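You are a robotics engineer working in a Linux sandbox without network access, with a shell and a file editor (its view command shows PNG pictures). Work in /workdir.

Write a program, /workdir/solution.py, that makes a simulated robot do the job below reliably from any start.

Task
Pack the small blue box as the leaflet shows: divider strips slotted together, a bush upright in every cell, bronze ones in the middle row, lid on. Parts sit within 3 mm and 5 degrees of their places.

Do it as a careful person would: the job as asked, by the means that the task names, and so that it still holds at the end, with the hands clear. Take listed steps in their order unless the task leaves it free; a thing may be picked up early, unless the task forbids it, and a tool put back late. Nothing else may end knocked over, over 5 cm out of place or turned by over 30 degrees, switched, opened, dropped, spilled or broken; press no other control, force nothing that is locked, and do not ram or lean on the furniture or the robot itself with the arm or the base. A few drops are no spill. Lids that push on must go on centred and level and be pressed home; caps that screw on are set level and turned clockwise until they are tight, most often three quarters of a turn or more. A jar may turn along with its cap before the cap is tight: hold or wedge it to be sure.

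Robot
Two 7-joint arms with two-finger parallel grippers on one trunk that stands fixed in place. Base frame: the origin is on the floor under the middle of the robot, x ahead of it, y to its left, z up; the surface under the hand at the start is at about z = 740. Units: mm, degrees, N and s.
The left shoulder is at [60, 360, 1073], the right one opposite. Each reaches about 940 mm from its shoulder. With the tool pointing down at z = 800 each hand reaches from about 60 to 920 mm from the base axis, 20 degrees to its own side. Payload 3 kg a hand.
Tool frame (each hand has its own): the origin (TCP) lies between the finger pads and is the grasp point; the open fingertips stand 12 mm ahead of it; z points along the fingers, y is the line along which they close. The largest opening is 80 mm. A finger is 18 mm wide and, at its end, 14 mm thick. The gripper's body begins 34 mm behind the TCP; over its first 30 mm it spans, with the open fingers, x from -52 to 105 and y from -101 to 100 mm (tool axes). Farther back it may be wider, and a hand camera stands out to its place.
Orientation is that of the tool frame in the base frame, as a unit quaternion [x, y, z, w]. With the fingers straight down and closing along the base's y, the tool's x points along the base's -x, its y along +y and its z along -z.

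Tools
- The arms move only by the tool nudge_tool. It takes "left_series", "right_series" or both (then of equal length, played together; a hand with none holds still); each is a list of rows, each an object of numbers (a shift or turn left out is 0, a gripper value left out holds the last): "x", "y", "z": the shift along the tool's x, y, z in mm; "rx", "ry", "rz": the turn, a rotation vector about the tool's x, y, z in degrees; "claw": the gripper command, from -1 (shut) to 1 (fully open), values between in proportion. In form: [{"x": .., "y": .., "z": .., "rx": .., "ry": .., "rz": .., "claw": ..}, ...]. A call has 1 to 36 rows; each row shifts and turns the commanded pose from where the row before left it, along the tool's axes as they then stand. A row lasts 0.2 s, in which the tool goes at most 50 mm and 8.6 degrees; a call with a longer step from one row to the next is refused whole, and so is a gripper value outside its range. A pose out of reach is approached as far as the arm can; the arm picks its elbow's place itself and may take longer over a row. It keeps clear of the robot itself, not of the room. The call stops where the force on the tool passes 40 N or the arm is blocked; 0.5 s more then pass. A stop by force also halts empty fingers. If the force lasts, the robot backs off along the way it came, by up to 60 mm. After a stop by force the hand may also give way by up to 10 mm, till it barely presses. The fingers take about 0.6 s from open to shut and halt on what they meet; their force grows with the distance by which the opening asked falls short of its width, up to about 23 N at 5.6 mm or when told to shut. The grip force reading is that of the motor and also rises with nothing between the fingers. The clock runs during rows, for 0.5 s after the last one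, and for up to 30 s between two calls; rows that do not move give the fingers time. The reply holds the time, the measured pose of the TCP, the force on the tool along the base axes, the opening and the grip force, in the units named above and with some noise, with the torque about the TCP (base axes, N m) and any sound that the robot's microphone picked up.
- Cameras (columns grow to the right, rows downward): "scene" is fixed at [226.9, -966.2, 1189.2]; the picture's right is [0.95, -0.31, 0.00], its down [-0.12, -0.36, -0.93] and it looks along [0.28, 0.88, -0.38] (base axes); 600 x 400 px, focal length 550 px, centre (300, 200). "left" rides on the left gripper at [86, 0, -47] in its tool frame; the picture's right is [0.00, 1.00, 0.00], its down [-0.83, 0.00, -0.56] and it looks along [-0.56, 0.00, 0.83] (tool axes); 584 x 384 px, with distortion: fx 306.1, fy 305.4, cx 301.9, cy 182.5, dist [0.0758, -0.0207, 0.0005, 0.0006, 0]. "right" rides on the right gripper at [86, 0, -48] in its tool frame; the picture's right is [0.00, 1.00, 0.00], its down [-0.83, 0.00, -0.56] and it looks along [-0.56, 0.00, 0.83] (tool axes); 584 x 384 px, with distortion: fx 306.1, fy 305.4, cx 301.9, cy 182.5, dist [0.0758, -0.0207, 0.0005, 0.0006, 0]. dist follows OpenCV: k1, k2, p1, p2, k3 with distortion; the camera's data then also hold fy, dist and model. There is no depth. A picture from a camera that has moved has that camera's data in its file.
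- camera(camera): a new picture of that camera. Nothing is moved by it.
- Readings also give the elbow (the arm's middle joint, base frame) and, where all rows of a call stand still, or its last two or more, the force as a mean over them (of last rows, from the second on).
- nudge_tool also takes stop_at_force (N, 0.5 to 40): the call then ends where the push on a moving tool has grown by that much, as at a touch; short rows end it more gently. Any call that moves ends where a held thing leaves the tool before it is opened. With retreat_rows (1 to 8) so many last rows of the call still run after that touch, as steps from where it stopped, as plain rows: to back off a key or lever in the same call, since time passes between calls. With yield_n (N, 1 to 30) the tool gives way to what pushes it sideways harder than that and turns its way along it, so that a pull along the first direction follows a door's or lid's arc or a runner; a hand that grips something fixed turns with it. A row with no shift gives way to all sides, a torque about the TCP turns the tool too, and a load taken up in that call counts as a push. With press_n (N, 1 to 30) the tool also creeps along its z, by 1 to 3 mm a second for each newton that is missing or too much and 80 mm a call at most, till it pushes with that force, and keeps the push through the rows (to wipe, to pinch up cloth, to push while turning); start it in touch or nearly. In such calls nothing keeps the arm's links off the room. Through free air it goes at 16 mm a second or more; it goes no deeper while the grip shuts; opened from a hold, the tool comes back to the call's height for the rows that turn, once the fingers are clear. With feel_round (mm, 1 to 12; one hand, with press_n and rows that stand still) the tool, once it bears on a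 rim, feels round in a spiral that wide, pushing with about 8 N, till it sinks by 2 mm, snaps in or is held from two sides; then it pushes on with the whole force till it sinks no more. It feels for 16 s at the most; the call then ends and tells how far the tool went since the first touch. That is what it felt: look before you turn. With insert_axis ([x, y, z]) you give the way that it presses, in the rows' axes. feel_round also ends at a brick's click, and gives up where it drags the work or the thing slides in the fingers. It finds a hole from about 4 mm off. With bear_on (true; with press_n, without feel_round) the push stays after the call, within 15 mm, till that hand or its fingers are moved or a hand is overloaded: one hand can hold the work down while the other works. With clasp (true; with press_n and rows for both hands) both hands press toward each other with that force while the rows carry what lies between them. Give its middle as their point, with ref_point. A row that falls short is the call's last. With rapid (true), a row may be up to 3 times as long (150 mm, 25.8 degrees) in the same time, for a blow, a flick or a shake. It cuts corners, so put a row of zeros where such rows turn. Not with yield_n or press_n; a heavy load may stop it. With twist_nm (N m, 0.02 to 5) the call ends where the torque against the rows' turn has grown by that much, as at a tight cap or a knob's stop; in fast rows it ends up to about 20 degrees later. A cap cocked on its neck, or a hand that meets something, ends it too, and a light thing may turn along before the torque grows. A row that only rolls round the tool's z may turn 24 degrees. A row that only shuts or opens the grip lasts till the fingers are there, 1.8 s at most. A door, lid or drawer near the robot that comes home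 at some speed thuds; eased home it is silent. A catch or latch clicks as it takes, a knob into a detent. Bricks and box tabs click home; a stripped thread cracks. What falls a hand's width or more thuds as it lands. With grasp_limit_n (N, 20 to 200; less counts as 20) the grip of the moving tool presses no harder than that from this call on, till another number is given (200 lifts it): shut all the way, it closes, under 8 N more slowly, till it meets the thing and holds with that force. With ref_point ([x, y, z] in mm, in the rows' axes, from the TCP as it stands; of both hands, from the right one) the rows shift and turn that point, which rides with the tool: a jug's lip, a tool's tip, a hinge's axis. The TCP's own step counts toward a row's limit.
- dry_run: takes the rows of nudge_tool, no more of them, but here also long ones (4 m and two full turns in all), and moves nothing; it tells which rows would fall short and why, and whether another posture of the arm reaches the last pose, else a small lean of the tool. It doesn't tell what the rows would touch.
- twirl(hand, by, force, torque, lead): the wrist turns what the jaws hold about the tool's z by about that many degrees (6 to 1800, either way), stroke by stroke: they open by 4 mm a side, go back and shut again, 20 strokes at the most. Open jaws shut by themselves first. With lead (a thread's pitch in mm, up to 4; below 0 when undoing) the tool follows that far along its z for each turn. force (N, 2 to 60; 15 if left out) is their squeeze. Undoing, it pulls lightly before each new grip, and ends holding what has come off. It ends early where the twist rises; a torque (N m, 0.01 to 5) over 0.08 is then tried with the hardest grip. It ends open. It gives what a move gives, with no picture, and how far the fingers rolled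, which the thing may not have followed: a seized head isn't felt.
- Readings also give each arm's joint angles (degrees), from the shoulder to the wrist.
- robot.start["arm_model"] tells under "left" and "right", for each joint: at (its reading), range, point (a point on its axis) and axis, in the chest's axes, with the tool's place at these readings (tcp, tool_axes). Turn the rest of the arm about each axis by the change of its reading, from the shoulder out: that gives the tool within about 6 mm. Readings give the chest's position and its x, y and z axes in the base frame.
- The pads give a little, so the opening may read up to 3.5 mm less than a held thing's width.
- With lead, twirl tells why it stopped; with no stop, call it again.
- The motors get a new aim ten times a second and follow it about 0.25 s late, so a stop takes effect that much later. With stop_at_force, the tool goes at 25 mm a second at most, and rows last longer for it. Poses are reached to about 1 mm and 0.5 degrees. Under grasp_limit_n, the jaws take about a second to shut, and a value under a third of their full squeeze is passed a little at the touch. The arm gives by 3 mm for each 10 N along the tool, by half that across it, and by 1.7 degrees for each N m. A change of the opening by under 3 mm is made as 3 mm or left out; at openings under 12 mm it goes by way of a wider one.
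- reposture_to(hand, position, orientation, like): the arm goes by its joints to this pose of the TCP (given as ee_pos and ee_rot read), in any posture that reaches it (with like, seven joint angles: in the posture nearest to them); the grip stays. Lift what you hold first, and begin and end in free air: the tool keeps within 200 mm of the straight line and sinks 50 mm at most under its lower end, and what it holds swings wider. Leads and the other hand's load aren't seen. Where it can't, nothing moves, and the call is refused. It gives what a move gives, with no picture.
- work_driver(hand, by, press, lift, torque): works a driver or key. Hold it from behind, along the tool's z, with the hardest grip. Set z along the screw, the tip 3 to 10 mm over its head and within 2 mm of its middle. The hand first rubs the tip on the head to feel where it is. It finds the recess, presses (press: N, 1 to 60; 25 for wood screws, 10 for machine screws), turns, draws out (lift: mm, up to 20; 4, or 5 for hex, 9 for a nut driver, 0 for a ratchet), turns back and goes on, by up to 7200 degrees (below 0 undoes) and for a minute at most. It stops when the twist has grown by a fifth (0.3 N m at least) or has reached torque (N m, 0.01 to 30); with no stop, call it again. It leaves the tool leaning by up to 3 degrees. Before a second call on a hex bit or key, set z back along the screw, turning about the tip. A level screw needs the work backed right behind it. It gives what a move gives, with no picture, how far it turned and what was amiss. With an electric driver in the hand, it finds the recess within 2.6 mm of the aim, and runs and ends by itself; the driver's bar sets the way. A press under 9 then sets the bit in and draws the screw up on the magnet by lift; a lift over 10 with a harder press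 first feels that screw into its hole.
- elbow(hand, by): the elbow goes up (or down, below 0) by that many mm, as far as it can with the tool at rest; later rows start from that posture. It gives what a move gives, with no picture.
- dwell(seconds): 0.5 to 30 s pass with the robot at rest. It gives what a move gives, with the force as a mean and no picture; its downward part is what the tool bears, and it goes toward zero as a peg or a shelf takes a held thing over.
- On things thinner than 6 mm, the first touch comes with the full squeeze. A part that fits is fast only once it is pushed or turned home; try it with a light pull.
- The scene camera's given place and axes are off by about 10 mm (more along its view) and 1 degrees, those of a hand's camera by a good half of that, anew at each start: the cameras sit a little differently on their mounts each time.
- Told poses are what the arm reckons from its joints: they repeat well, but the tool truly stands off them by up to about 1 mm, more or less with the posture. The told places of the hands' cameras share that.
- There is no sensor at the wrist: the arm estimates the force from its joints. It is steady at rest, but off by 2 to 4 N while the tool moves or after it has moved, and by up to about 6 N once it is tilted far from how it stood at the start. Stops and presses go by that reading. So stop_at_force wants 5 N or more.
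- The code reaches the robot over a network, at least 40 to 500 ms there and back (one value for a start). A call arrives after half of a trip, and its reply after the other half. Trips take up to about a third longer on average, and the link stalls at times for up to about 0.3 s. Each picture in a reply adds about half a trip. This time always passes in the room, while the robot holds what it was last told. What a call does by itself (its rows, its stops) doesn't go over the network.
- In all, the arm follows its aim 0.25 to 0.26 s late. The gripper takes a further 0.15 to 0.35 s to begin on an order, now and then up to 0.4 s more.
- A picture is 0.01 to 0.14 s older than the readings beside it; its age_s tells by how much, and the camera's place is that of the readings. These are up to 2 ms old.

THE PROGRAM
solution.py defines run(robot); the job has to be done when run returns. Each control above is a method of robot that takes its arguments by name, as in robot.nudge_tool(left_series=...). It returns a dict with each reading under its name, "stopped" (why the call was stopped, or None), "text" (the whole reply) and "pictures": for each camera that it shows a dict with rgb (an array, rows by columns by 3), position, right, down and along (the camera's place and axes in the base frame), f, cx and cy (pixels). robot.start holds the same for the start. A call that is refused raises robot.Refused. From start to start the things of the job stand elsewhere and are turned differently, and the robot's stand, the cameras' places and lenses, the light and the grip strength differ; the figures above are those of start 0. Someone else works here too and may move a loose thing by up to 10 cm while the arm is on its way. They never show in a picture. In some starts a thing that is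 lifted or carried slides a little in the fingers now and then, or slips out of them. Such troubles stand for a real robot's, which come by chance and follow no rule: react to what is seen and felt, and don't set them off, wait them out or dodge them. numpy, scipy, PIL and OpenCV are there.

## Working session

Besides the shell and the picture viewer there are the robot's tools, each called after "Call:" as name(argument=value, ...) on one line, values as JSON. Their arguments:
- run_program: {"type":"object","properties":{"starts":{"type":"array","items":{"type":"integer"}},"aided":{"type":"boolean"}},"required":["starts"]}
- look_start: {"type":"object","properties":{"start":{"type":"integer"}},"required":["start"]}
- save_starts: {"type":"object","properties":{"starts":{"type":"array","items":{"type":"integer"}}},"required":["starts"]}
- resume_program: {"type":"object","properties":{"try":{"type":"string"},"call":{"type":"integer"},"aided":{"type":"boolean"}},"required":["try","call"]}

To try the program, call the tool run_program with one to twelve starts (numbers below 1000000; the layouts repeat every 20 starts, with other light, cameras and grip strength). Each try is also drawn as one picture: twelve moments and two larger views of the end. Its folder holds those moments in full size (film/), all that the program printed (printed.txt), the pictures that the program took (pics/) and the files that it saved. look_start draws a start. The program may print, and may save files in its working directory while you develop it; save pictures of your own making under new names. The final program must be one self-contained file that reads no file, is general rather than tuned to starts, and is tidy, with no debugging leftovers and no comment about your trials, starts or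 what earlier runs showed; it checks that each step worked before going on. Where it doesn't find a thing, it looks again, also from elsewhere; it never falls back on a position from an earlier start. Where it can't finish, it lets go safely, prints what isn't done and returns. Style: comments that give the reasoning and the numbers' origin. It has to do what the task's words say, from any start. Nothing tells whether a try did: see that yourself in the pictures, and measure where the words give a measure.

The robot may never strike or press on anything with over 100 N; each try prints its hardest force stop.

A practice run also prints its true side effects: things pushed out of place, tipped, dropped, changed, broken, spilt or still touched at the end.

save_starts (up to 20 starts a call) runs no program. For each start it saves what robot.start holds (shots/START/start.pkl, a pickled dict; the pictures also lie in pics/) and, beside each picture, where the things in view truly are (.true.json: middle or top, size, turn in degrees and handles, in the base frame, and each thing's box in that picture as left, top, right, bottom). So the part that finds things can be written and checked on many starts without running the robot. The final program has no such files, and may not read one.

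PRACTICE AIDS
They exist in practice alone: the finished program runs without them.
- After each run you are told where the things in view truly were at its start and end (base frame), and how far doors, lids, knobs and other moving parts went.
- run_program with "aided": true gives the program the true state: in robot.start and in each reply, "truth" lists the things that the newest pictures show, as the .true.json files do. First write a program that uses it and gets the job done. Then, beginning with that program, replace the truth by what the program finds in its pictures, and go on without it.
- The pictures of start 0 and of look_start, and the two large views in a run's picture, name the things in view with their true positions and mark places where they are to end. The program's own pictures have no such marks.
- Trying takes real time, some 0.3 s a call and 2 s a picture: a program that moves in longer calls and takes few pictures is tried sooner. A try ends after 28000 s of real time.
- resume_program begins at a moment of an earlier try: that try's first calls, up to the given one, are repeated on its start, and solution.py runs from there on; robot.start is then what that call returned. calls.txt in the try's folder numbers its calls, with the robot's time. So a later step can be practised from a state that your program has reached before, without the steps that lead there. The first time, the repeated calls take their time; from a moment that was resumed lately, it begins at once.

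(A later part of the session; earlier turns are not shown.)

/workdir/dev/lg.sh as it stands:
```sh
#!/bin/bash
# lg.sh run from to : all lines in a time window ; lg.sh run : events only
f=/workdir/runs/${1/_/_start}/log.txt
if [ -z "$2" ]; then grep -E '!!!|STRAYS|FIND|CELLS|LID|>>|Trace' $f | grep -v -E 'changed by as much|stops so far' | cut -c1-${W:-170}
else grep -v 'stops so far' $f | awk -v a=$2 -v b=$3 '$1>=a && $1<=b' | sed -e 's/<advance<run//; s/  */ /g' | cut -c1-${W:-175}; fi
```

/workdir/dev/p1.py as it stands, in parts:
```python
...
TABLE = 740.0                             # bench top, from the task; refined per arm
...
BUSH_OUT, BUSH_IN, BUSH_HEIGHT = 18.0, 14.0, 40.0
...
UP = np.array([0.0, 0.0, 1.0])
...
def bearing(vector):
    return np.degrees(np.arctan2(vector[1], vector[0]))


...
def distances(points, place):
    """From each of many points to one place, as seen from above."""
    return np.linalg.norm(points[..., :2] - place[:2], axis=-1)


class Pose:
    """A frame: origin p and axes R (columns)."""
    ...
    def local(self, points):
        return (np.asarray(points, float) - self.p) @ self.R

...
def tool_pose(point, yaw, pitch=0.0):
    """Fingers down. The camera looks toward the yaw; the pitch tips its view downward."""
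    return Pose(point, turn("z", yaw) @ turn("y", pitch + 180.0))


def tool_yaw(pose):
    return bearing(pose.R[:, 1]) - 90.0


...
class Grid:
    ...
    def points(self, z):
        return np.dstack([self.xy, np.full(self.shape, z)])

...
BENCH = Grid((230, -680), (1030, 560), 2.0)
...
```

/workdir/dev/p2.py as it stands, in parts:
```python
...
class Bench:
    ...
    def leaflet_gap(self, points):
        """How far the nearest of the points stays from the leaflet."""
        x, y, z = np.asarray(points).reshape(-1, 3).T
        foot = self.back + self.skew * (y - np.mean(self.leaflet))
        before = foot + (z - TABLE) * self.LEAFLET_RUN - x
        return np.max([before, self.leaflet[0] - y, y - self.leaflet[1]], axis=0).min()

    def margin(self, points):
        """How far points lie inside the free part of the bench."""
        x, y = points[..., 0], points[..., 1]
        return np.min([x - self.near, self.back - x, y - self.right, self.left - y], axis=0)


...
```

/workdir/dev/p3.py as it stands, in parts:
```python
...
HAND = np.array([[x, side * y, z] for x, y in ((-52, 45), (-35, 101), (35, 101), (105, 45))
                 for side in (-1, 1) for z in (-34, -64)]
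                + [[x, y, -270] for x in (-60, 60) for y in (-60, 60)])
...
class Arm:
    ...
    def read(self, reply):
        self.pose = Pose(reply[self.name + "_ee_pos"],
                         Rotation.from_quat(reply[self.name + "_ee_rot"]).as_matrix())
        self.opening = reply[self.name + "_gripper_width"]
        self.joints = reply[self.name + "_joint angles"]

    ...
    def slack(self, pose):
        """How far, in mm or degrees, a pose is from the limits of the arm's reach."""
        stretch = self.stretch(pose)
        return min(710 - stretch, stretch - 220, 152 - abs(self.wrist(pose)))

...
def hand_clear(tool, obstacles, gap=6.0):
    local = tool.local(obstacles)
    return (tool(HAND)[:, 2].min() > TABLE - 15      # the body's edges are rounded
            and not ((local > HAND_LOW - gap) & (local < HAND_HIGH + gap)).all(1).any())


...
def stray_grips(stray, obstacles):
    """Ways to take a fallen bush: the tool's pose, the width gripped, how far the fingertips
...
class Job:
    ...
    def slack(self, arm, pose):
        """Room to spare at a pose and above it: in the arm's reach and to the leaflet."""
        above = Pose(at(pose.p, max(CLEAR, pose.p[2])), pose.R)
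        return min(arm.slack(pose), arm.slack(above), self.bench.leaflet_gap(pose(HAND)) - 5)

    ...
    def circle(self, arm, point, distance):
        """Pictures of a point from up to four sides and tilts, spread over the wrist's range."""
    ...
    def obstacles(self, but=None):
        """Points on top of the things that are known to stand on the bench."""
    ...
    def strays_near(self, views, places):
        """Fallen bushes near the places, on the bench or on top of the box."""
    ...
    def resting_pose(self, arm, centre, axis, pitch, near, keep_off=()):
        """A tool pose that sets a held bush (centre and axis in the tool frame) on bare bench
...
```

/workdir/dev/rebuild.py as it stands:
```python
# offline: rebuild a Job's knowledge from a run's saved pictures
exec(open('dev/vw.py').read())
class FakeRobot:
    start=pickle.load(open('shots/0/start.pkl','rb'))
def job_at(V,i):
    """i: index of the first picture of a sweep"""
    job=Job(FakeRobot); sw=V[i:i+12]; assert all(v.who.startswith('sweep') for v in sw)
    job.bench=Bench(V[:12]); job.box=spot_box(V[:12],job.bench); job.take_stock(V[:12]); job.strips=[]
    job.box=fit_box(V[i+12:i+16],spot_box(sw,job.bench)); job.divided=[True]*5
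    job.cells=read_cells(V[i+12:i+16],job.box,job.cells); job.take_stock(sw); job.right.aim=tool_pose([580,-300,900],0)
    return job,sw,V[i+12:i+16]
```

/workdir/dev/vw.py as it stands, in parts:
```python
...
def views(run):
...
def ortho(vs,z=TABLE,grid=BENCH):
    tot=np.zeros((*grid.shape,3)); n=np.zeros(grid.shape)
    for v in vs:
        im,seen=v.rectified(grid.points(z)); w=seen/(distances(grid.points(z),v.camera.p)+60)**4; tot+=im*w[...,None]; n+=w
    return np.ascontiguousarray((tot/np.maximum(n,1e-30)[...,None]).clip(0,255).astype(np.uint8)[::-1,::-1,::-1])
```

Call:
run_program(starts=[74,75,78,79,80,81,82,83], aided=true)

```text
start 74: the program ran to its end; ended at 1819 s after 824 calls; force stops 0; side effects: none; picture: runs/022_start74/film.png
truly, at the start (base frame, mm): small transit box middle [573.0, 46.0, 763.0], turned -163.0 degrees; long divider strip middle [592.0, 250.0, 762.0], turned -96.0 degrees; long divider strip middle [622.0, 247.0, 762.0], turned -96.0 degrees; short divider strip middle [502.0, 260.0, 762.0], turned -96.0 degrees; short divider strip middle [532.0, 256.0, 762.0], turned -96.0 degrees; short divider strip middle [562.0, 253.0, 762.0], turned -96.0 degrees; steel bush middle [574.0, -344.0, 760.0], turned 69.0 degrees; steel bush middle [687.0, -238.0, 760.0], turned 73.0 degrees; steel bush middle [672.0, -149.0, 760.0], turned 73.0 degrees; steel bush middle [732.0, -16.0, 760.0], turned -11.0 degrees; bronze bush middle [790.0, -164.0, 760.0], turned -1.0 degrees; bronze bush middle [499.0, -212.0, 760.0], turned 85.0 degrees; bronze bush middle [795.0, 19.0, 760.0], turned -61.0 degrees; bronze bush middle [755.0, -347.0, 760.0], turned -163.0 degrees; steel bush middle [594.0, -205.0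, 760.0], turned 155.0 degrees; steel bush middle [641.0, -470.0, 760.0], turned 112.0 degrees
truly, at the end (base frame, mm): small transit box middle [574.0, 46.0, 763.0], turned -163.0 degrees; long divider strip middle [580.0, 25.0, 760.0], turned -163.0 degrees; long divider strip middle [568.0, 67.0, 760.0], turned -164.0 degrees; short divider strip middle [574.0, 46.0, 760.0], turned -73.0 degrees; short divider strip middle [532.0, 33.0, 760.0], turned -73.0 degrees; short divider strip middle [617.0, 58.0, 760.0], turned -73.0 degrees; steel bush middle [574.0, -344.0, 760.0], turned 69.0 degrees; steel bush middle [660.0, -34.0, 758.0], turned 17.0 degrees; steel bush middle [672.0, -149.0, 760.0], turned 73.0 degrees; steel bush middle [732.0, -16.0, 760.0], turned -11.0 degrees; bronze bush middle [554.0, 40.0, 764.0], turned 76.0 degrees; bronze bush middle [510.0, 28.0, 764.0], turned -115.0 degrees; bronze bush middle [795.0, 19.0, 760.0], turned -61.0 degrees; bronze bush middle [638.0, 64.0, 764.0], turned -161.0 degrees; steel bush middle [594.0, -205.0, 760.0], turned 155.0 degrees; steel bush middle [641.0, -470.0, 760.0], turned 112.0 degrees
Setback: the fingers missed the bush
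Setback: a part slipped out of the right hand
Setback: TEST DROP bench
Setback: a part slipped out of the right hand
Setback: TEST DROP box
^^^^^^^^^^^^^^^^^^
  File "solution.py", line 1244, in go
    arrived = self.move(*goals, opening=opening, step=step)
  File "solution.py", line 1229, in move
    reply = self.robot.nudge_tool(**{self.name + "_series": rows}, **options)
  File "solution.py", line 2254, in f
    if _T[0] > _LIMIT[0] or _time.time() - _T0 > 1.7 * _LIMIT[0]: raise _Over('dev time limit')
                                                                  ^^^^^^^^^^^^^^^^^^^^^^^^^^^^^
<run_path>._Over: dev time limit

t 1817.8 real 1911 looks 299

start 75: the program ran to its end; ended at 1493 s after 769 calls; force stops 0; side effects: none; picture: runs/022_start75/film.png
truly, at the start (base frame, mm): small transit box middle [731.0, -4.0, 763.0], turned 45.0 degrees; long divider strip middle [593.0, 252.0, 762.0], turned -110.0 degrees; long divider strip middle [621.0, 242.0, 762.0], turned -110.0 degrees; short divider strip middle [508.0, 282.0, 762.0], turned -110.0 degrees; short divider strip middle [536.0, 272.0, 762.0], turned -110.0 degrees; short divider strip middle [565.0, 262.0, 762.0], turned -110.0 degrees; steel bush middle [748.0, -347.0, 760.0], turned -107.0 degrees; steel bush middle [817.0, -173.0, 760.0], turned 102.0 degrees; steel bush middle [560.0, -153.0, 760.0], turned -147.0 degrees; steel bush middle [746.0, -161.0, 760.0], turned 126.0 degrees; bronze bush middle [694.0, -233.0, 760.0], turned -12.0 degrees; bronze bush middle [633.0, -348.0, 760.0], turned -142.0 degrees; bronze bush middle [538.0, -469.0, 760.0], turned 78.0 degrees; bronze bush middle [569.0, 72.0, 760.0], turned 152.0 degrees; steel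 bush middle [514.0, -314.0, 760.0], turned 74.0 degrees; steel bush middle [630.0, -445.0, 760.0], turned -55.0 degrees
truly, at the end (base frame, mm): small transit box middle [690.0, -17.0, 763.0], turned 46.0 degrees; long divider strip middle [706.0, -31.0, 760.0], turned -134.0 degrees; long divider strip middle [674.0, -1.0, 760.0], turned -134.0 degrees; short divider strip middle [689.0, -16.0, 760.0], turned -44.0 degrees; short divider strip middle [659.0, -48.0, 760.0], turned -44.0 degrees; short divider strip middle [720.0, 16.0, 760.0], turned -44.0 degrees; steel bush middle [674.0, 30.0, 764.0], turned -79.0 degrees; steel bush middle [704.0, 61.0, 764.0], turned 135.0 degrees; steel bush middle [738.0, -32.0, 764.0], turned -144.0 degrees; steel bush middle [768.0, 0.0, 764.0], turned 96.0 degrees; bronze bush middle [735.0, 31.0, 764.0], turned -77.0 degrees; bronze bush middle [675.0, -32.0, 764.0], turned -113.0 degrees; bronze bush middle [706.0, -1.0, 764.0], turned 124.0 degrees; bronze bush middle [643.0, -64.0, 764.0], turned -55.0 degrees; steel bush middle [706.0, -63.0, 764.0], turned 159.0 degrees; steel bush middle [612.0, -34.0, 764.0], turned -135.0 degrees
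Setback: TEST DROP bench
Setback: a part slipped out of the right hand
Setback: TEST DROP box
Setback: a part slipped out of the right hand
The box is packed.
t 1493.3 real 1601 looks 256

start 78: the program ran to its end; ended at 1289 s after 744 calls; force stops 0; side effects: none; picture: runs/022_start78/film.png
truly, at the start (base frame, mm): small transit box middle [707.0, -13.0, 763.0], turned -58.0 degrees; long divider strip middle [616.0, 212.0, 762.0], turned -82.0 degrees; long divider strip middle [646.0, 216.0, 762.0], turned -82.0 degrees; short divider strip middle [527.0, 200.0, 762.0], turned -82.0 degrees; short divider strip middle [557.0, 204.0, 762.0], turned -82.0 degrees; short divider strip middle [587.0, 208.0, 762.0], turned -82.0 degrees; steel bush middle [608.0, -422.0, 760.0], turned 173.0 degrees; steel bush middle [774.0, -299.0, 760.0], turned -147.0 degrees; steel bush middle [544.0, 23.0, 760.0], turned -122.0 degrees; steel bush middle [681.0, -426.0, 760.0], turned 7.0 degrees; bronze bush middle [637.0, -216.0, 760.0], turned -75.0 degrees; bronze bush middle [561.0, -47.0, 760.0], turned 26.0 degrees; bronze bush middle [804.0, -192.0, 760.0], turned 54.0 degrees; bronze bush middle [671.0, -312.0, 760.0], turned 114.0 degrees; steel bush middle [500.0, -177.0, 760.0], turned 38.0 degrees; steel bush middle [563.0, -262.0, 760.0], turned 165.0 degrees
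truly, at the end (base frame, mm): small transit box middle [699.0, -2.0, 763.0], turned -58.0 degrees; long divider strip middle [718.0, 10.0, 760.0], turned -57.0 degrees; long divider strip middle [681.0, -14.0, 760.0], turned -58.0 degrees; short divider strip middle [699.0, -2.0, 760.0], turned -147.0 degrees; short divider strip middle [723.0, -39.0, 760.0], turned -148.0 degrees; short divider strip middle [676.0, 35.0, 760.0], turned -148.0 degrees; steel bush middle [651.0, -7.0, 764.0], turned -151.0 degrees; steel bush middle [628.0, 30.0, 764.0], turned 131.0 degrees; steel bush middle [700.0, 77.0, 764.0], turned -43.0 degrees; steel bush middle [773.0, -33.0, 764.0], turned -70.0 degrees; bronze bush middle [711.0, -20.0, 764.0], turned -58.0 degrees; bronze bush middle [734.0, -58.0, 764.0], turned -96.0 degrees; bronze bush middle [663.0, 54.0, 764.0], turned 74.0 degrees; bronze bush middle [688.0, 17.0, 764.0], turned 141.0 degrees; steel bush middle [747.0, 3.0, 764.0], turned 57.0 degrees; steel bush middle [725.0, 40.0, 764.0], turned -177.0 degrees
Setback: a part slipped out of the right hand
Setback: TEST DROP box
Setback: a part slipped out of the right hand
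Setback: a part slipped out of the right hand
Setback: a part slipped out of the right hand
The box is packed.
t 1288.8 real 1509 looks 252

start 79: the program ran to its end; ended at 1697 s after 807 calls; force stops 0; side effects: none; picture: runs/022_start79/film.png
truly, at the start (base frame, mm): small transit box middle [646.0, 98.0, 763.0], turned 76.0 degrees; long divider strip middle [481.0, 250.0, 762.0], turned -88.0 degrees; long divider strip middle [511.0, 251.0, 762.0], turned -88.0 degrees; short divider strip middle [391.0, 246.0, 762.0], turned -88.0 degrees; short divider strip middle [421.0, 248.0, 762.0], turned -88.0 degrees; short divider strip middle [451.0, 249.0, 762.0], turned -88.0 degrees; steel bush middle [666.0, -58.0, 760.0], turned -92.0 degrees; steel bush middle [473.0, -270.0, 760.0], turned -64.0 degrees; steel bush middle [542.0, -412.0, 760.0], turned 52.0 degrees; steel bush middle [551.0, -137.0, 760.0], turned 112.0 degrees; bronze bush middle [593.0, -232.0, 760.0], turned 55.0 degrees; bronze bush middle [624.0, -406.0, 760.0], turned 167.0 degrees; bronze bush middle [387.0, -262.0, 760.0], turned 140.0 degrees; bronze bush middle [739.0, -305.0, 760.0], turned -15.0 degrees; steel bush middle [518.0, -21.0, 760.0], turned -67.0 degrees; steel bush middle [426.0, -95.0, 760.0], turned -157.0 degrees
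truly, at the end (base frame, mm): small transit box middle [620.0, 82.0, 763.0], turned 76.0 degrees; long divider strip middle [642.0, 77.0, 760.0], turned -104.0 degrees; long divider strip middle [599.0, 88.0, 760.0], turned -104.0 degrees; short divider strip middle [621.0, 82.0, 760.0], turned -14.0 degrees; short divider strip middle [610.0, 40.0, 760.0], turned -14.0 degrees; short divider strip middle [631.0, 125.0, 760.0], turned -14.0 degrees; steel bush middle [583.0, 114.0, 764.0], turned -35.0 degrees; steel bush middle [562.0, 28.0, 764.0], turned 73.0 degrees; steel bush middle [572.0, 72.0, 764.0], turned 35.0 degrees; steel bush middle [680.0, 137.0, 764.0], turned -145.0 degrees; bronze bush middle [604.0, 18.0, 764.0], turned -98.0 degrees; bronze bush middle [625.0, 103.0, 764.0], turned -113.0 degrees; bronze bush middle [614.0, 61.0, 764.0], turned 167.0 degrees; bronze bush middle [637.0, 147.0, 764.0], turned -149.0 degrees; steel bush middle [648.0, 8.0, 764.0], turned -64.0 degrees; steel bush middle [668.0, 93.0, 764.0], turned -92.0 degrees
Setback: TEST DROP bench
Setback: TEST DROP box
Setback: a part slipped out of the right hand
Setback: a part slipped out of the right hand
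Setback: TEST DROP box
The box is packed.
t 1697.3 real 1757 looks 272

start 80: the program ran to its end; ended at 1137 s after 607 calls; force stops 0; side effects: none; picture: runs/022_start80/film.png
truly, at the start (base frame, mm): small transit box middle [541.0, 18.0, 763.0], turned -89.0 degrees; long divider strip middle [440.0, 223.0, 762.0], turned -67.0 degrees; long divider strip middle [468.0, 235.0, 762.0], turned -67.0 degrees; short divider strip middle [357.0, 189.0, 762.0], turned -67.0 degrees; short divider strip middle [385.0, 200.0, 762.0], turned -67.0 degrees; short divider strip middle [412.0, 212.0, 762.0], turned -67.0 degrees; steel bush middle [526.0, -200.0, 760.0], turned -59.0 degrees; steel bush middle [417.0, -381.0, 760.0], turned 4.0 degrees; steel bush middle [413.0, -194.0, 760.0], turned -78.0 degrees; steel bush middle [366.0, -302.0, 760.0], turned 67.0 degrees; bronze bush middle [648.0, -427.0, 760.0], turned -71.0 degrees; bronze bush middle [646.0, -488.0, 760.0], turned 110.0 degrees; bronze bush middle [504.0, -449.0, 760.0], turned 62.0 degrees; bronze bush middle [612.0, -186.0, 760.0], turned -92.0 degrees; steel bush middle [687.0, -236.0, 760.0], turned 94.0 degrees; steel bush middle [684.0, -170.0, 760.0], turned 7.0 degrees
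truly, at the end (base frame, mm): small transit box middle [541.0, 18.0, 763.0], turned -89.0 degrees; long divider strip middle [563.0, 19.0, 760.0], turned -89.0 degrees; long divider strip middle [519.0, 18.0, 760.0], turned -89.0 degrees; short divider strip middle [541.0, 18.0, 760.0], turned 1.0 degrees; short divider strip middle [542.0, -25.0, 760.0], turned 1.0 degrees; short divider strip middle [540.0, 62.0, 760.0], turned 1.0 degrees; steel bush middle [585.0, -4.0, 764.0], turned 100.0 degrees; steel bush middle [496.0, -5.0, 764.0], turned 159.0 degrees; steel bush middle [495.0, 83.0, 764.0], turned 33.0 degrees; steel bush middle [495.0, 39.0, 764.0], turned 95.0 degrees; bronze bush middle [540.0, 84.0, 764.0], turned -162.0 degrees; bronze bush middle [542.0, 40.0, 764.0], turned 94.0 degrees; bronze bush middle [540.0, -4.0, 764.0], turned 104.0 degrees; bronze bush middle [542.0, -48.0, 764.0], turned -138.0 degrees; steel bush middle [497.0, -49.0, 764.0], turned 17.0 degrees; steel bush middle [584.0, 40.0, 764.0], turned 51.0 degrees
Setback: TEST DROP bench
Setback: TEST DROP box
Setback: a part slipped out of the right hand
Setback: a part slipped out of the right hand
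The box is packed.
t 1137.0 real 1236 looks 198

start 81: the program ran to its end; ended at 1801 s after 931 calls; force stops 0; side effects: none; picture: runs/022_start81/film.png
truly, at the start (base frame, mm): small transit box middle [507.0, -63.0, 763.0], turned 24.0 degrees; long divider strip middle [545.0, 249.0, 762.0], turned -87.0 degrees; long divider strip middle [575.0, 251.0, 762.0], turned -87.0 degrees; short divider strip middle [455.0, 244.0, 762.0], turned -87.0 degrees; short divider strip middle [485.0, 246.0, 762.0], turned -87.0 degrees; short divider strip middle [515.0, 247.0, 762.0], turned -87.0 degrees; steel bush middle [505.0, -412.0, 760.0], turned 83.0 degrees; steel bush middle [546.0, -265.0, 760.0], turned -11.0 degrees; steel bush middle [485.0, -349.0, 760.0], turned 126.0 degrees; steel bush middle [642.0, -267.0, 760.0], turned 131.0 degrees; bronze bush middle [627.0, -466.0, 760.0], turned 44.0 degrees; bronze bush middle [719.0, -349.0, 760.0], turned -97.0 degrees; bronze bush middle [704.0, -23.0, 760.0], turned -63.0 degrees; bronze bush middle [663.0, -359.0, 760.0], turned -8.0 degrees; steel bush middle [487.0, -508.0, 760.0], turned 17.0 degrees; steel bush middle [741.0, -289.0, 760.0], turned -63.0 degrees
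truly, at the end (base frame, mm): small transit box middle [508.0, -64.0, 763.0], turned 24.0 degrees; long divider strip middle [517.0, -84.0, 760.0], turned -156.0 degrees; long divider strip middle [499.0, -43.0, 760.0], turned -156.0 degrees; short divider strip middle [508.0, -64.0, 760.0], turned -66.0 degrees; short divider strip middle [468.0, -81.0, 760.0], turned -66.0 degrees; short divider strip middle [548.0, -46.0, 760.0], turned -66.0 degrees; steel bush middle [505.0, -412.0, 760.0], turned 83.0 degrees; steel bush middle [546.0, -265.0, 760.0], turned -11.0 degrees; steel bush middle [598.0, -391.0, 758.0], turned 137.0 degrees; steel bush middle [642.0, -267.0, 760.0], turned 131.0 degrees; bronze bush middle [627.0, -466.0, 760.0], turned 44.0 degrees; bronze bush middle [488.0, -72.0, 764.0], turned -109.0 degrees; bronze bush middle [447.0, -91.0, 764.0], turned -112.0 degrees; bronze bush middle [569.0, -37.0, 764.0], turned -20.0 degrees; steel bush middle [487.0, -508.0, 760.0], turned 17.0 degrees; steel bush middle [741.0, -289.0, 760.0], turned -63.0 degrees
Setback: the fingers missed the bush
Setback: TEST DROP bench
^^^^^^^^^^^^^^^^^^
  File "solution.py", line 1244, in go
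    arrived = self.move(*goals, opening=opening, step=step)
  File "solution.py", line 1229, in move
    reply = self.robot.nudge_tool(**{self.name + "_series": rows}, **options)
  File "solution.py", line 2254, in f
    if _T[0] > _LIMIT[0] or _time.time() - _T0 > 1.7 * _LIMIT[0]: raise _Over('dev time limit')
                                                                  ^^^^^^^^^^^^^^^^^^^^^^^^^^^^^
<run_path>._Over: dev time limit

t 1800.5 real 1984 looks 331

start 82: the program ran to its end; ended at 1801 s after 828 calls; force stops 0; side effects: none; picture: runs/022_start82/film.png
truly, at the start (base frame, mm): small transit box middle [667.0, -37.0, 763.0], turned -94.0 degrees; long divider strip middle [649.0, 221.0, 762.0], turned -101.0 degrees; long divider strip middle [679.0, 216.0, 762.0], turned -101.0 degrees; short divider strip middle [561.0, 238.0, 762.0], turned -101.0 degrees; short divider strip middle [590.0, 233.0, 762.0], turned -101.0 degrees; short divider strip middle [620.0, 227.0, 762.0], turned -101.0 degrees; steel bush middle [602.0, -326.0, 760.0], turned -8.0 degrees; steel bush middle [525.0, -198.0, 760.0], turned -45.0 degrees; steel bush middle [500.0, -474.0, 760.0], turned -133.0 degrees; steel bush middle [829.0, -349.0, 760.0], turned -20.0 degrees; bronze bush middle [596.0, -464.0, 760.0], turned -49.0 degrees; bronze bush middle [703.0, -313.0, 760.0], turned -134.0 degrees; bronze bush middle [614.0, -227.0, 760.0], turned -170.0 degrees; bronze bush middle [755.0, -181.0, 760.0], turned 122.0 degrees; steel bush middle [537.0, -105.0, 760.0], turned 160.0 degrees; steel bush middle [644.0, -394.0, 760.0], turned 79.0 degrees
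truly, at the end (base frame, mm): 
Setback: the strip caught on its way in
Setback: the strip caught on its way in
Setback: the strip caught on its way in
Setback: a part slipped out of the right hand
Setback: a part slipped out of the right hand
Setback: a part slipped out of the right hand
Setback: a part slipped out of the right hand
Setback: TEST DROP box
Setback: TEST DROP box
^^^^^^^^^^^^^^^^^^
  File "solution.py", line 1244, in go
    arrived = self.move(*goals, opening=opening, step=step)
  File "solution.py", line 1229, in move
    reply = self.robot.nudge_tool(**{self.name + "_series": rows}, **options)
  File "solution.py", line 2254, in f
    if _T[0] > _LIMIT[0] or _time.time() - _T0 > 1.7 * _LIMIT[0]: raise _Over('dev time limit')
                                                                  ^^^^^^^^^^^^^^^^^^^^^^^^^^^^^
<run_path>._Over: dev time limit

t 1801.2 real 1812 looks 289

start 83: the program ran to its end; ended at 1801 s after 948 calls; force stops 0; side effects: none; picture: runs/022_start83/film.png
truly, at the start (base frame, mm): small transit box middle [790.0, -103.0, 763.0], turned -86.0 degrees; long divider strip middle [624.0, 178.0, 762.0], turned -88.0 degrees; long divider strip middle [654.0, 179.0, 762.0], turned -88.0 degrees; short divider strip middle [534.0, 175.0, 762.0], turned -88.0 degrees; short divider strip middle [564.0, 176.0, 762.0], turned -88.0 degrees; short divider strip middle [594.0, 177.0, 762.0], turned -88.0 degrees; steel bush middle [666.0, -105.0, 760.0], turned 161.0 degrees; steel bush middle [538.0, -571.0, 760.0], turned 12.0 degrees; steel bush middle [566.0, -12.0, 760.0], turned 49.0 degrees; steel bush middle [842.0, -420.0, 760.0], turned 34.0 degrees; bronze bush middle [690.0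, -266.0, 760.0], turned 139.0 degrees; bronze bush middle [700.0, -411.0, 760.0], turned 2.0 degrees; bronze bush middle [543.0, -262.0, 760.0], turned -139.0 degrees; bronze bush middle [616.0, -201.0, 760.0], turned 174.0 degrees; steel bush middle [538.0, -343.0, 760.0], turned -179.0 degrees; steel bush middle [759.0, -520.0, 760.0], turned -57.0 degrees
truly, at the end (base frame, mm): small transit box middle [687.0, -44.0, 763.0], turned -86.0 degrees; long divider strip middle [709.0, -42.0, 760.0], turned -86.0 degrees; long divider strip middle [665.0, -45.0, 760.0], turned -86.0 degrees; short divider strip middle [687.0, -43.0, 760.0], turned -176.0 degrees; short divider strip middle [690.0, -87.0, 760.0], turned -176.0 degrees; short divider strip middle [684.0, 0.0, 760.0], turned -176.0 degrees; steel bush middle [596.0, -527.0, 760.0], turned -96.0 degrees; steel bush middle [648.0, -112.0, 762.0], turned -83.0 degrees; steel bush middle [736.0, -105.0, 764.0], turned -49.0 degrees; steel bush middle [738.0, -259.0, 760.0], turned -18.0 degrees; bronze bush middle [682.0, 22.0, 764.0], turned 41.0 degrees; bronze bush middle [686.0, -22.0, 764.0], turned 3.0 degrees; bronze bush middle [689.0, -65.0, 764.0], turned -125.0 degrees; bronze bush middle [692.0, -109.0, 764.0], turned 47.0 degrees; steel bush middle [731.0, -61.0, 764.0], turned -137.0 degrees; steel bush middle [759.0, -520.0, 760.0], turned -57.0 degrees
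Setback: a part slipped out of the right hand
Setback: TEST DROP bench
Setback: TEST DROP box
Setback: a fallen bush can't be got at
Setback: a fallen bush can't be got at
Setback: the bush caught on its way in
Setback: the bush caught on its way in
Setback: the bush caught on its way in
Setback: the bush caught on its way in
Setback: a part slipped out of the right hand
Setback: the bush caught on its way in
Setback: a part slipped out of the right hand
Setback: the bush caught on its way in
^^^^^^^^^^^^^^^^^^
  File "solution.py", line 1244, in go
    arrived = self.move(*goals, opening=opening, step=step)
  File "solution.py", line 1229, in move
    reply = self.robot.nudge_tool(**{self.name + "_series": rows}, **options)
  File "solution.py", line 2254, in f
    if _T[0] > _LIMIT[0] or _time.time() - _T0 > 1.7 * _LIMIT[0]: raise _Over('dev time limit')
                                                                  ^^^^^^^^^^^^^^^^^^^^^^^^^^^^^
<run_path>._Over: dev time limit

t 1801.1 real 2055 looks 328
```

```bash
cd /workdir; for s in 74 81; do echo == $s; W=150 dev/lg.sh 022_$s | grep -v -E 'STRAYS 63 \[\]|CELLS' | head -34; done
```

```text
== 74
 252.6 !!! Setback the fingers missed the bush
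 345.1      >> stopped in row 5 (right hand): the held thing left the tool; the commanded pose is now the measured one
 345.1 !!! Setback a part slipped out of the right hand
 401.2 STRAYS 203 [(1.76, 734, -168, 758, 90), (1.76, 734, -168, 758, 90), (1.76, 734, -168, 758, 90), (1.76, 734, -168, 758, 90)]
 444.6 STRAYS 9 [(1.61, 734, -168, 758, 88), (1.61, 734, -168, 758, 88), (1.6, 734, -168, 758, 88)]
 595.2 !!! Setback TEST DROP bench
 652.1 STRAYS 213 [(1.68, 495, -145, 758, 89), (1.68, 495, -145, 758, 88), (1.38, 494, -150, 757, 89), (1.29, 496, -139, 750, 87)]
 695.6 STRAYS 9 [(1.64, 495, -145, 758, 90), (1.64, 495, -145, 758, 90), (1.62, 496, -145, 758, 90)]
 788.6 STRAYS 214 [(1.66, 598, -141, 757, 89), (1.61, 598, -141, 757, 89), (1.49, 599, -138, 754, 89)]
 832.4 STRAYS 9 [(1.54, 598, -141, 757, 88), (1.43, 598, -141, 757, 86), (1.43, 598, -141, 757, 87)]
 916.7 STRAYS 217 [(1.61, 646, -72, 757, 89), (1.59, 646, -72, 757, 89), (1.58, 646, -72, 757, 89)]
 956.4 STRAYS 9 [(1.63, 647, -72, 757, 90), (1.63, 647, -72, 757, 90), (1.58, 647, -72, 757, 90)]
1038.0 STRAYS 211 [(1.56, 598, -136, 757, 89), (1.49, 598, -136, 758, 89)]
1076.2 STRAYS 9 [(1.56, 599, -135, 757, 89), (1.56, 599, -135, 757, 89), (1.56, 599, -136, 757, 90), (1.48, 599, -136, 757, 89)]
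1167.0 STRAYS 223 [(1.56, 645, -72, 758, 90), (1.56, 645, -72, 758, 90), (1.56, 645, -72, 758, 90)]
1208.9 STRAYS 9 [(1.58, 646, -72, 757, 89), (1.57, 646, -72, 757, 89), (1.57, 646, -72, 757, 89)]
1290.8 STRAYS 214 [(1.56, 598, -136, 757, 89), (1.56, 598, -136, 757, 89), (1.55, 598, -137, 757, 89)]
1324.4      >> stopped in row 4 (right hand): the held thing left the tool; the commanded pose is now the measured one
1324.4 !!! Setback a part slipped out of the right hand
1392.6 STRAYS 212 [(1.54, 598, -136, 757, 89), (1.53, 598, -136, 758, 89)]
1457.9 STRAYS 9 [(1.51, 599, -136, 757, 90), (1.5, 599, -136, 757, 90), (1.5, 599, -136, 757, 90)]
1551.6 STRAYS 199 [(1.6, 646, -72, 757, 89), (1.59, 646, -72, 757, 89), (1.55, 646, -72, 757, 89), (1.53, 646, -72, 757, 89)]
1592.2 STRAYS 9 [(1.6, 646, -72, 757, 89), (1.58, 646, -72, 757, 89), (1.58, 646, -72, 757, 89)]
1730.7 !!! Setback TEST DROP box
1788.2 STRAYS 196 [(1.51, 660, -34, 758, 90), (1.5, 660, -34, 758, 90)]
1817.8 Traceback (most recent call last):
== 81
 218.8 !!! Setback the fingers missed the bush
 319.1 !!! Setback TEST DROP bench
 374.6 STRAYS 160 [(1.69, 443, -283, 758, 89), (1.69, 443, -282, 758, 88), (1.68, 443, -283, 758, 89)]
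 414.0 STRAYS 9 [(1.6, 443, -283, 758, 90), (1.6, 443, -283, 758, 90), (1.57, 443, -283, 758, 88)]
 483.6 STRAYS 155 [(1.59, 550, -343, 757, 87), (1.59, 550, -343, 757, 87), (1.43, 550, -343, 757, 88)]
 525.1 STRAYS 9 [(1.65, 550, -344, 758, 89), (1.65, 550, -344, 758, 89), (1.64, 550, -344, 758, 89), (1.64, 550, -343, 758, 89)]
 593.6 STRAYS 150 [(1.61, 597, -216, 757, 88), (1.6, 597, -216, 757, 89), (1.58, 597, -216, 757, 89)]
 635.1 STRAYS 9 [(1.6, 598, -215, 758, 89), (1.59, 598, -216, 758, 90), (1.57, 598, -216, 758, 90), (1.57, 598, -216, 758, 90)]
 711.2 STRAYS 155 [(1.7, 598, -327, 757, 88), (1.68, 598, -327, 757, 89), (1.68, 598, -327, 757, 88)]
 754.3 STRAYS 9 [(1.63, 598, -328, 757, 89), (1.63, 598, -328, 757, 89), (1.62, 598, -328, 757, 89), (1.62, 598, -328, 757, 89)]
 828.9 STRAYS 145 [(1.65, 535, -343, 757, 88), (1.63, 535, -343, 757, 88), (1.49, 535, -344, 757, 88)]
 864.1 STRAYS 9 [(1.61, 535, -344, 758, 89), (1.61, 535, -344, 758, 89), (1.6, 535, -344, 758, 89), (1.6, 535, -344, 758, 90)]
 930.9 STRAYS 157 [(1.75, 583, -392, 757, 90), (1.75, 583, -392, 757, 90), (1.57, 583, -392, 757, 90)]
 988.4 STRAYS 9 [(1.65, 583, -392, 758, 90), (1.62, 583, -392, 758, 90), (1.62, 583, -392, 758, 90), (1.48, 583, -392, 757, 88)]
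1063.5 STRAYS 138 [(1.56, 534, -344, 757, 89), (1.55, 534, -343, 757, 88)]
1096.7 STRAYS 9 [(1.65, 534, -344, 758, 89), (1.6, 534, -345, 758, 90), (1.57, 534, -344, 757, 89)]
1166.9 STRAYS 146 [(1.66, 598, -343, 757, 88), (1.65, 598, -343, 757, 90), (1.64, 598, -343, 758, 90)]
1205.1 STRAYS 9 [(1.63, 598, -343, 758, 89), (1.62, 598, -344, 757, 89), (1.62, 598, -343, 757, 89), (1.6, 598, -344, 757, 88)]
1281.0 STRAYS 140 [(1.7, 647, -392, 757, 88), (1.7, 647, -392, 757, 88), (1.62, 647, -392, 757, 88)]
1319.3 STRAYS 9 [(1.64, 647, -392, 758, 89), (1.63, 647, -392, 757, 89), (1.62, 647, -392, 758, 89), (1.61, 647, -392, 757, 89)]
1394.3 STRAYS 135 [(1.69, 582, -392, 758, 90), (1.68, 582, -392, 758, 90), (1.67, 582, -392, 758, 90), (1.45, 578, -391, 757, 89)]
1432.6 STRAYS 9 [(1.63, 582, -392, 757, 90), (1.61, 582, -392, 758, 90), (1.58, 582, -392, 758, 89)]
1502.5 STRAYS 143 [(1.67, 645, -391, 757, 89), (1.67, 645, -391, 757, 90), (1.66, 645, -391, 757, 89)]
1539.0 STRAYS 9 [(1.56, 645, -392, 757, 89), (1.55, 645, -391, 758, 89), (1.55, 645, -391, 758, 89), (1.55, 645, -391, 758, 89)]
1614.9 STRAYS 149 [(1.75, 598, -343, 758, 88), (1.74, 598, -343, 758, 88), (1.61, 600, -344, 756, 89)]
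1674.0 STRAYS 9 [(1.61, 598, -344, 758, 90), (1.59, 599, -344, 757, 89), (1.57, 598, -344, 758, 89), (1.56, 598, -344, 758, 89)]
1741.6 STRAYS 112 [(1.67, 663, -392, 757, 89), (1.66, 663, -391, 757, 87), (1.66, 663, -391, 757, 87), (1.42, 659, -390, 756, 89)]
1780.2 STRAYS 9 [(1.61, 662, -393, 758, 90), (1.59, 663, -392, 758, 89), (1.59, 662, -393, 758, 90)]
1800.5 Traceback (most recent call last):
```

```bash
cd /workdir; dev/lg.sh 022_81 413 450; dev/lg.sh 022_81 524 560 | grep -v sweep; git -C /workdir status 2>&1 | head -1; grep -n "def rescue_plans" -A22 dev/p3_old.py | head -60
```

```text
 414.0 R travel<circle<rescue 13 [ 439.5 -279.9 859.6] w 79.6 F [0.6 0.6 3.1] q [ 7 -1 5 159 0 22 -140] 
 414.0 LOOK 84 right circle<rescue<advance
 414.0 STRAYS 9 [(1.6, 443, -283, 758, 90), (1.6, 443, -283, 758, 90), (1.57, 443, -283, 758, 88)]
 418.3 R travel<rescue<advance 5 [ 442.9 -283.9 833.9] w 49.5 F [ 1. -0.2 2.4] q [ 6 4 5 158 -1 18 -155] 
 419.4 R take<rescue<advance 2 [ 443. -283.5 809.2] w 49.5 F [0.4 0.3 2.7] q [ 7 10 4 157 -2 13 -154] 
 422.6 R lower<take<rescue 13 [ 443.4 -283.9 774.3] w 49.5 F [ 1.8 -0.4 3.1] q [ 8 17 2 156 -5 8 -152] 
 424.3 R grip<take<rescue 1 [ 443.3 -283.9 774.3] w 39.8 F [ 1.5 -0.7 3.2] q [ 8 17 2 156 -5 8 -152] 
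 425.9 R lift<rescue<advance 5 [ 443.1 -283.5 824.8] w 39.8 F [ 1.1 -0.6 1.1] q [ 5 6 6 158 -2 16 -154] 
 428.0 R travel<rescue<advance 7 [ 550. -343.7 870.2] w 39.8 F [0.8 0.4 0.8] q [ 1 10 1 140 0 30 -140] 
 429.6 R travel<set_down<rescue 5 [ 549.9 -343.7 809.6] w 39.8 F [0.9 0.3 0.4] q [ 1 20 1 139 -1 22 -139] 
 433.1 R lower<set_down<rescue 14 [ 550.2 -343.5 774.3] w 39.8 F [ 0.3 -0.2 4.8] q [ 1 25 1 138 -1 17 -139] STOP
 433.1 >> stopped in row 14 (right hand): the force on the tool changed by as much as was asked; the commanded pose now lies on the row's line, as far along as the tool got
 434.3 R grip<let_go<set_down 1 [ 550.2 -343.5 774.3] w 49.7 F [ 0. -0.1 4.2] q [ 1 25 1 138 -1 17 -139] 
 435.9 R lift<let_go<set_down 5 [ 550.2 -343.5 823.8] w 49.7 F [0.4 0.3 1. ] q [ 0 17 2 139 -1 23 -139] 
 437.6 R travel<rescue<advance 5 [ 549.6 -344.4 905.1] w 49.7 F [2.5 0.2 0.1] q [ -1 6 3 139 0 35 -140] 
 442.4 R park<use<sweep 21 [ 580.2 -480.6 1000.7] w 49.7 F [-0.1 0.4 2.8] q [ -5 2 -8 126 0 51 -13] 
 445.2 L travel<sweep<survey 11 [ 406.2 85.7 1030.5] w 79.9 F [-0.6 0.6 0.5] q [ 32 -3 1 126 13 78 28] 
 445.2 LOOK 85 left sweep<survey<advance
 447.0 L travel<sweep<survey 5 [ 546.3 87. 1028.8] w 79.9 F [-1.1 0.4 -0.1] q [27 18 -2 99 11 86 23] 
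 448.0 L travel<sweep<survey 2 [ 545.2 86.3 1030.1] w 79.9 F [-1.1 0.5 -0.6] q [28 17 -2 99 11 86 23] 
 448.0 LOOK 86 left sweep<survey<advance
 449.6 L travel<sweep<survey 4 [ 675.2 86.6 1029.4] w 79.9 F [ 0.3 -0.3 -0.7] q [27 35 -6 73 9 87 19] 
 449.6 LOOK 87 left sweep<survey<advance
 525.1 R travel<circle<rescue 13 [ 546.2 -341. 859.1] w 79.7 F [-0.5 1.2 1.1] q [ -39 15 39 140 -19 30 -141] 
 525.1 LOOK 104 right circle<rescue<advance
 525.1 STRAYS 9 [(1.65, 550, -344, 758, 89), (1.65, 550, -344, 758, 89), (1.64, 550, -344, 758, 89), (1.64, 550, -343, 758, 89)]
 528.8 R travel<rescue<advance 5 [ 549.7 -343.6 833.1] w 49.7 F [ 1.1 -1. 3.9] q [ -33 19 32 139 -23 27 -123] 
 529.9 R take<rescue<advance 2 [ 549.4 -342.8 808.5] w 49.7 F [ 0.1 -1.3 4. ] q [ -30 23 29 138 -28 24 -120] 
 533.1 R lower<take<rescue 13 [ 550.5 -343.3 774.4] w 49.7 F [ 0.5 -0.8 2.4] q [ -27 28 24 136 -32 21 -117] 
 534.9 R grip<take<rescue 1 [ 550.6 -343.2 774.5] w 39.6 F [ 0.1 -0.7 2.5] q [ -27 28 24 136 -32 21 -117] 
 536.5 R lift<rescue<advance 5 [ 550.3 -343.5 823.8] w 39.6 F [ 0. -0.9 0.7] q [ -33 21 32 138 -25 26 -122] 
 538.7 R travel<rescue<advance 8 [ 597.1 -215.7 870. ] w 39.6 F [-0.2 -1.7 0.6] q [ -28 26 43 125 -29 38 -140] 
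 540.3 R travel<set_down<rescue 5 [ 598.1 -216.2 809.8] w 39.6 F [-1.7 -0.8 1.2] q [ -23 34 36 123 -36 34 -136] 
 543.8 R lower<set_down<rescue 14 [ 597.9 -216. 774.7] w 39.6 F [0. 0.4 4.5] q [ -20 38 32 122 -40 31 -133] STOP
 543.8 >> stopped in row 14 (right hand): the force on the tool changed by as much as was asked; the commanded pose now lies on the row's line, as far along as the tool got
 544.9 R grip<let_go<set_down 1 [ 597.8 -215.9 774.7] w 49.7 F [-0.1 0.4 4.8] q [ -20 38 32 122 -40 31 -133] 
 546.5 R lift<let_go<set_down 5 [ 598. -216.5 824.1] w 49.7 F [ 0.1 -1.2 2.5] q [ -24 32 38 124 -34 35 -137] 
 548.1 R travel<rescue<advance 5 [ 598.2 -215.5 905.5] w 49.7 F [0.4 0.3 1.6] q [ -31 22 47 124 -24 43 -144] 
bash: line 209: git: command not found
```

```bash
cd /workdir; cat > /tmp/t.py <<'EOF'
exec(open('dev/rebuild.py').read())
V=views('022_start81')
i=85
job,sw,near=job_at(V,i)
print(vars(job.bench))
st=job.strays_near(V[101:105],[np.array([550,-344,758.])])[0]
print(st.centre,st.axis,st.tilt)
for tool,width,bite,pitch in stray_grips(st,job.obstacles()):
    r=[]
    for arm in (job.right,job.left):
        s=job.slack(arm,tool); rest=None
        if s>0 and pitch is not None: rest=job.resting_pose(arm,tool.local(st.centre),st.axis@tool.R,pitch,st.centre)
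        r.append((round(s),rest and rest.p))
    print(round(tool_yaw(tool)),round(np.degrees(np.arccos(-tool.R[2,2]))),width,round(bite,1),pitch,r)
EOF
time python /tmp/t.py
```

```text
{'near': np.float64(406.0), 'right': np.float64(-628.0), 'left': np.float64(558.0), 'leaflet': (np.float64(-269.0), np.float64(181.0)), 'back': np.float64(836.0), 'skew': np.float64(0.0)}
[ 550.   -343.68  757.51] [-0.62 -0.78  0.02] 88.77498520874748
-128 0 36.0 8.8 62.0 [(-24, None), (-64, None)]
52 0 36.0 9.2 61.156100921568395 [(146, None), (-70, None)]
-218 0 40.0 9.0 None [(57, None), (-65, None)]
-38 0 40.0 9.0 None [(67, None), (-65, None)]
-38 15 40.0 9.0 None [(67, None), (-20, None)]
-128 15 36.0 8.8 None [(-24, None), (-80, None)]
-218 15 40.0 9.0 None [(57, None), (-20, None)]
-38 15 40.0 9.0 None [(67, None), (-118, None)]
-38 30 40.0 9.0 None [(67, None), (-175, None)]
real	0m14.089s
user	0m14.760s
sys	0m0.328s
```

```bash
cd /workdir; cat >> /tmp/t.py <<'EOF'
tool,width,bite,pitch=list(stray_grips(st,job.obstacles()))[1]
arm=job.right; centre,axis=tool.local(st.centre),st.axis@tool.R
print(centre,axis,arm.table)
obstacles = np.vstack([job.obstacles(), job.clutter])
spots = BENCH.points(arm.table)[::8, ::8].reshape(-1, 3)
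spots = spots[np.abs(distances(spots, job.right.shoulder) - 545) < 195]
ok=[s for s in spots if not(job.bench.margin(s) < 60 or job.bench.leaflet_gap(s) < 95 or distances(obstacles, s).min() < 48)]
print(len(ok))
n=np.zeros(4,int)
for spot in ok:
  for swing in np.arange(-60,121,20):
    axes = tool_pose(spot, bearing(spot - arm.shoulder) + swing, pitch).R
    upright = min(abs(axes[2] @ axis), 1.0)
    height = BUSH_HEIGHT / 2 * upright + BUSH_OUT * np.sqrt(1 - upright ** 2)
    t=Pose(spot + height * UP - axes @ centre, axes)
    a,b,c=job.slack(arm,t)>10, t(HAND)[:,2].min()>TABLE-15, hand_clear(t,obstacles)
    n+=[1,a,c,a and c]
print(n,t(HAND)[:,2].min(),t.p)
im=ortho(sw)
for p,c in [(obstacles,(0,0,255)),(ok,(0,255,0))]:
    for q in p:
        i,j=((q[:2]-BENCH.low)/2).astype(int); cv2.circle(im,(int(im.shape[1]-1-j),int(im.shape[0]-1-i)),1,c,-1)
cv2.imwrite('/tmp/a.png',cv2.resize(im,None,fx=1.6,fy=1.6))
EOF
python /tmp/t.py | tail -4
```

```text
-38 30 40.0 9.0 None [(67, None), (-175, None)]
[-11.     0.     3.24] [ 1.   -0.   -0.02] 740.0
162
[1620  722   43    0] 748.1131442857752 [ 775.09 -410.22  777.26]
```

View /tmp/a.png

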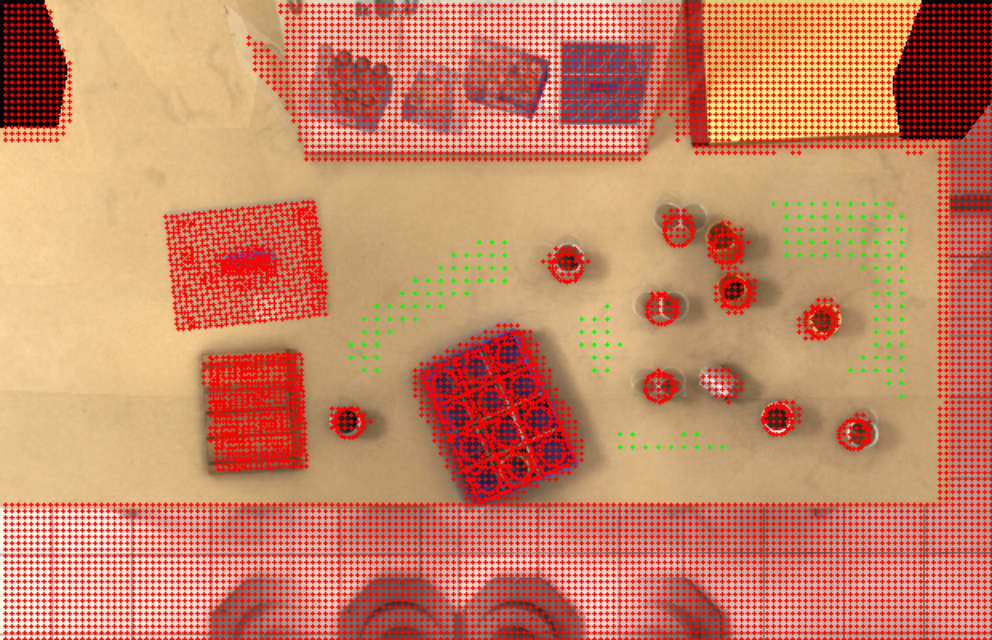

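```bash
cd /workdir; W=150 dev/lg.sh 022_82 | grep -v -E 'STRAYS 63 \[\]|CELLS|>> stopped' | head -34; grep -B12 -m2 'strip caught' runs/022_start82/log.txt | grep -v 'stops so' | sed -e 's/<advance<run//; s/  */ /g; s/ q \[.*//' | cut -c1-170
```

```text
 207.4 !!! Setback the strip caught on its way in
 351.1 !!! Setback the strip caught on its way in
 465.4 !!! Setback the strip caught on its way in
 632.3 !!! Setback a part slipped out of the right hand
 694.3 STRAYS 238 [(1.75, 749, -182, 757, 90), (1.61, 749, -182, 757, 90)]
 740.6 STRAYS 9 [(1.63, 749, -182, 758, 88), (1.61, 749, -182, 758, 90), (1.6, 749, -182, 758, 90), (1.6, 749, -182, 758, 90)]
 758.0 !!! Setback a part slipped out of the right hand
 870.7 !!! Setback a part slipped out of the right hand
 935.4 STRAYS 235 [(1.57, 484, -63, 758, 90), (1.56, 484, -63, 758, 90)]
 976.0 STRAYS 9 [(1.59, 484, -63, 758, 90), (1.58, 484, -63, 758, 90), (1.58, 484, -63, 758, 90), (1.54, 484, -63, 758, 89)]
 989.4 !!! Setback a part slipped out of the right hand
1051.1 STRAYS 229 [(1.62, 504, -55, 758, 90), (1.6, 504, -55, 758, 90), (1.6, 504, -55, 758, 90)]
1089.9 STRAYS 9 [(1.52, 504, -55, 758, 90), (1.52, 504, -55, 758, 90), (1.49, 504, -55, 758, 90), (1.49, 504, -55, 758, 87)]
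1268.8 !!! Setback TEST DROP box
1331.7 STRAYS 206 []
1331.7 STRAYS 63 [(1.68, 709, -59, 782, 49), (1.66, 710, -58, 782, 50)]
1373.2 STRAYS 9 [(1.69, 709, -58, 782, 49), (1.67, 710, -59, 782, 49), (1.66, 709, -59, 782, 48), (1.64, 709, -59, 782, 49)]
1623.5 !!! Setback TEST DROP box
1685.0 STRAYS 189 []
1685.0 STRAYS 63 [(1.7, 666, 17, 804, 0), (1.7, 666, 17, 804, 0), (1.69, 666, 17, 804, 0), (1.68, 666, 17, 804, 1)]
1725.0 STRAYS 9 [(1.75, 666, 17, 804, 0), (1.74, 666, 17, 804, 0), (1.73, 666, 17, 804, 0), (1.71, 666, 17, 804, 0)]
1801.2 Traceback (most recent call last):
 194.8 L grip<take<pick_strip 1 [589.6 234.4 769.8] w 2.7 F [0.7 1.3 1.4]
 196.8 L lift<pick_strip<set_strip 5 [589.9 234.6 819.7] w 2.7 F [-0.5 1.5 -1.7]
 200.6 L travel<set_strip<advance 14 [662.8 -79.7 851.8] w 2.7 F [-0.1 -0.4 -0.1]
 200.6 LOOK 33 left set_strip<advance<_adv1
 200.6 fit_box P[666.8 -35.5 740.5] r[85.3 0. 0. ] x [666.8 -35.5 740.5 85.3] share 0.89 n 234
 202.7 L set_strip<advance<_adv1 2 [663. -79.8 818. ] w 2.7 F [0.6 0.7 0.6]
 202.7 LOOK 34 left set_strip<advance<_adv1
 202.7 fit_box P[666.8 -35.5 740.6] r[85.4 0. 0. ] x [666.8 -35.5 740.6 85.4] share 0.80 n 385
 202.7 held_strip P[-1.8 1.1 -8.8] r[ 179.4 -0.5 -180. ] x [-0.2 1.1 0.8 0.5 0.6] share 0.73 n 89
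 204.8 L set_strip<advance<_adv1 2 [665.3 -78.5 813.4] w 2.7 F [1.6 0.3 0.8]
 207.4 L lower<set_strip<advance 17 [665.4 -78.7 799.8] w 2.7 F [0.8 0.6 0.7]
 207.4 >> stopped in row 8 (left hand): the force on the tool changed by as much as was asked; the commanded pose now lies on the row's line, as far along as the tool got
 207.4 !!! Setback the strip caught on its way in
--
 338.6 L grip<take<pick_strip 1 [619.1 228.5 769.9] w 2.7 F [ 0.4 1. -0.9]
 340.6 L lift<pick_strip<set_strip 5 [619.6 228.7 819.5] w 2.7 F [ 0.5 2.2 -1.5]
 344.3 L travel<set_strip<advance 14 [672.1 10.3 852.4] w 2.7 F [ 1. 1.6 -0.8]
 344.3 LOOK 56 left set_strip<advance<_adv1
 344.3 fit_box P[667.3 -33.3 739.3] r[84.8 0. 0. ] x [667.3 -33.3 739.3 84.8] share 0.93 n 237
 346.4 L set_strip<advance<_adv1 2 [670.8 10.1 817. ] w 2.7 F [ 0.4 0.9 -0.3]
 346.4 LOOK 57 left set_strip<advance<_adv1
 346.4 fit_box P[667.3 -33.4 739.3] r[84.8 0. 0. ] x [667.3 -33.4 739.3 84.8] share 0.92 n 425
 346.4 held_strip P[-2.2 1.3 -9.1] r[ 179.2 -0.6 -180. ] x [0.4 1.3 1.1 0.6 0.8] share 0.73 n 89
 348.6 L set_strip<advance<_adv1 2 [673.6 11.1 811.9] w 2.7 F [-1.9 0.8 0.1]
 351.1 L lower<set_strip<advance 17 [673.7 11.2 798.5] w 2.7 F [ 0.3 2.4 -0.6]
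 351.1 >> stopped in row 8 (left hand): the force on the tool changed by as much as was asked; the commanded pose now lies on the row's line, as far along as the tool got
 351.1 !!! Setback the strip caught on its way in
```

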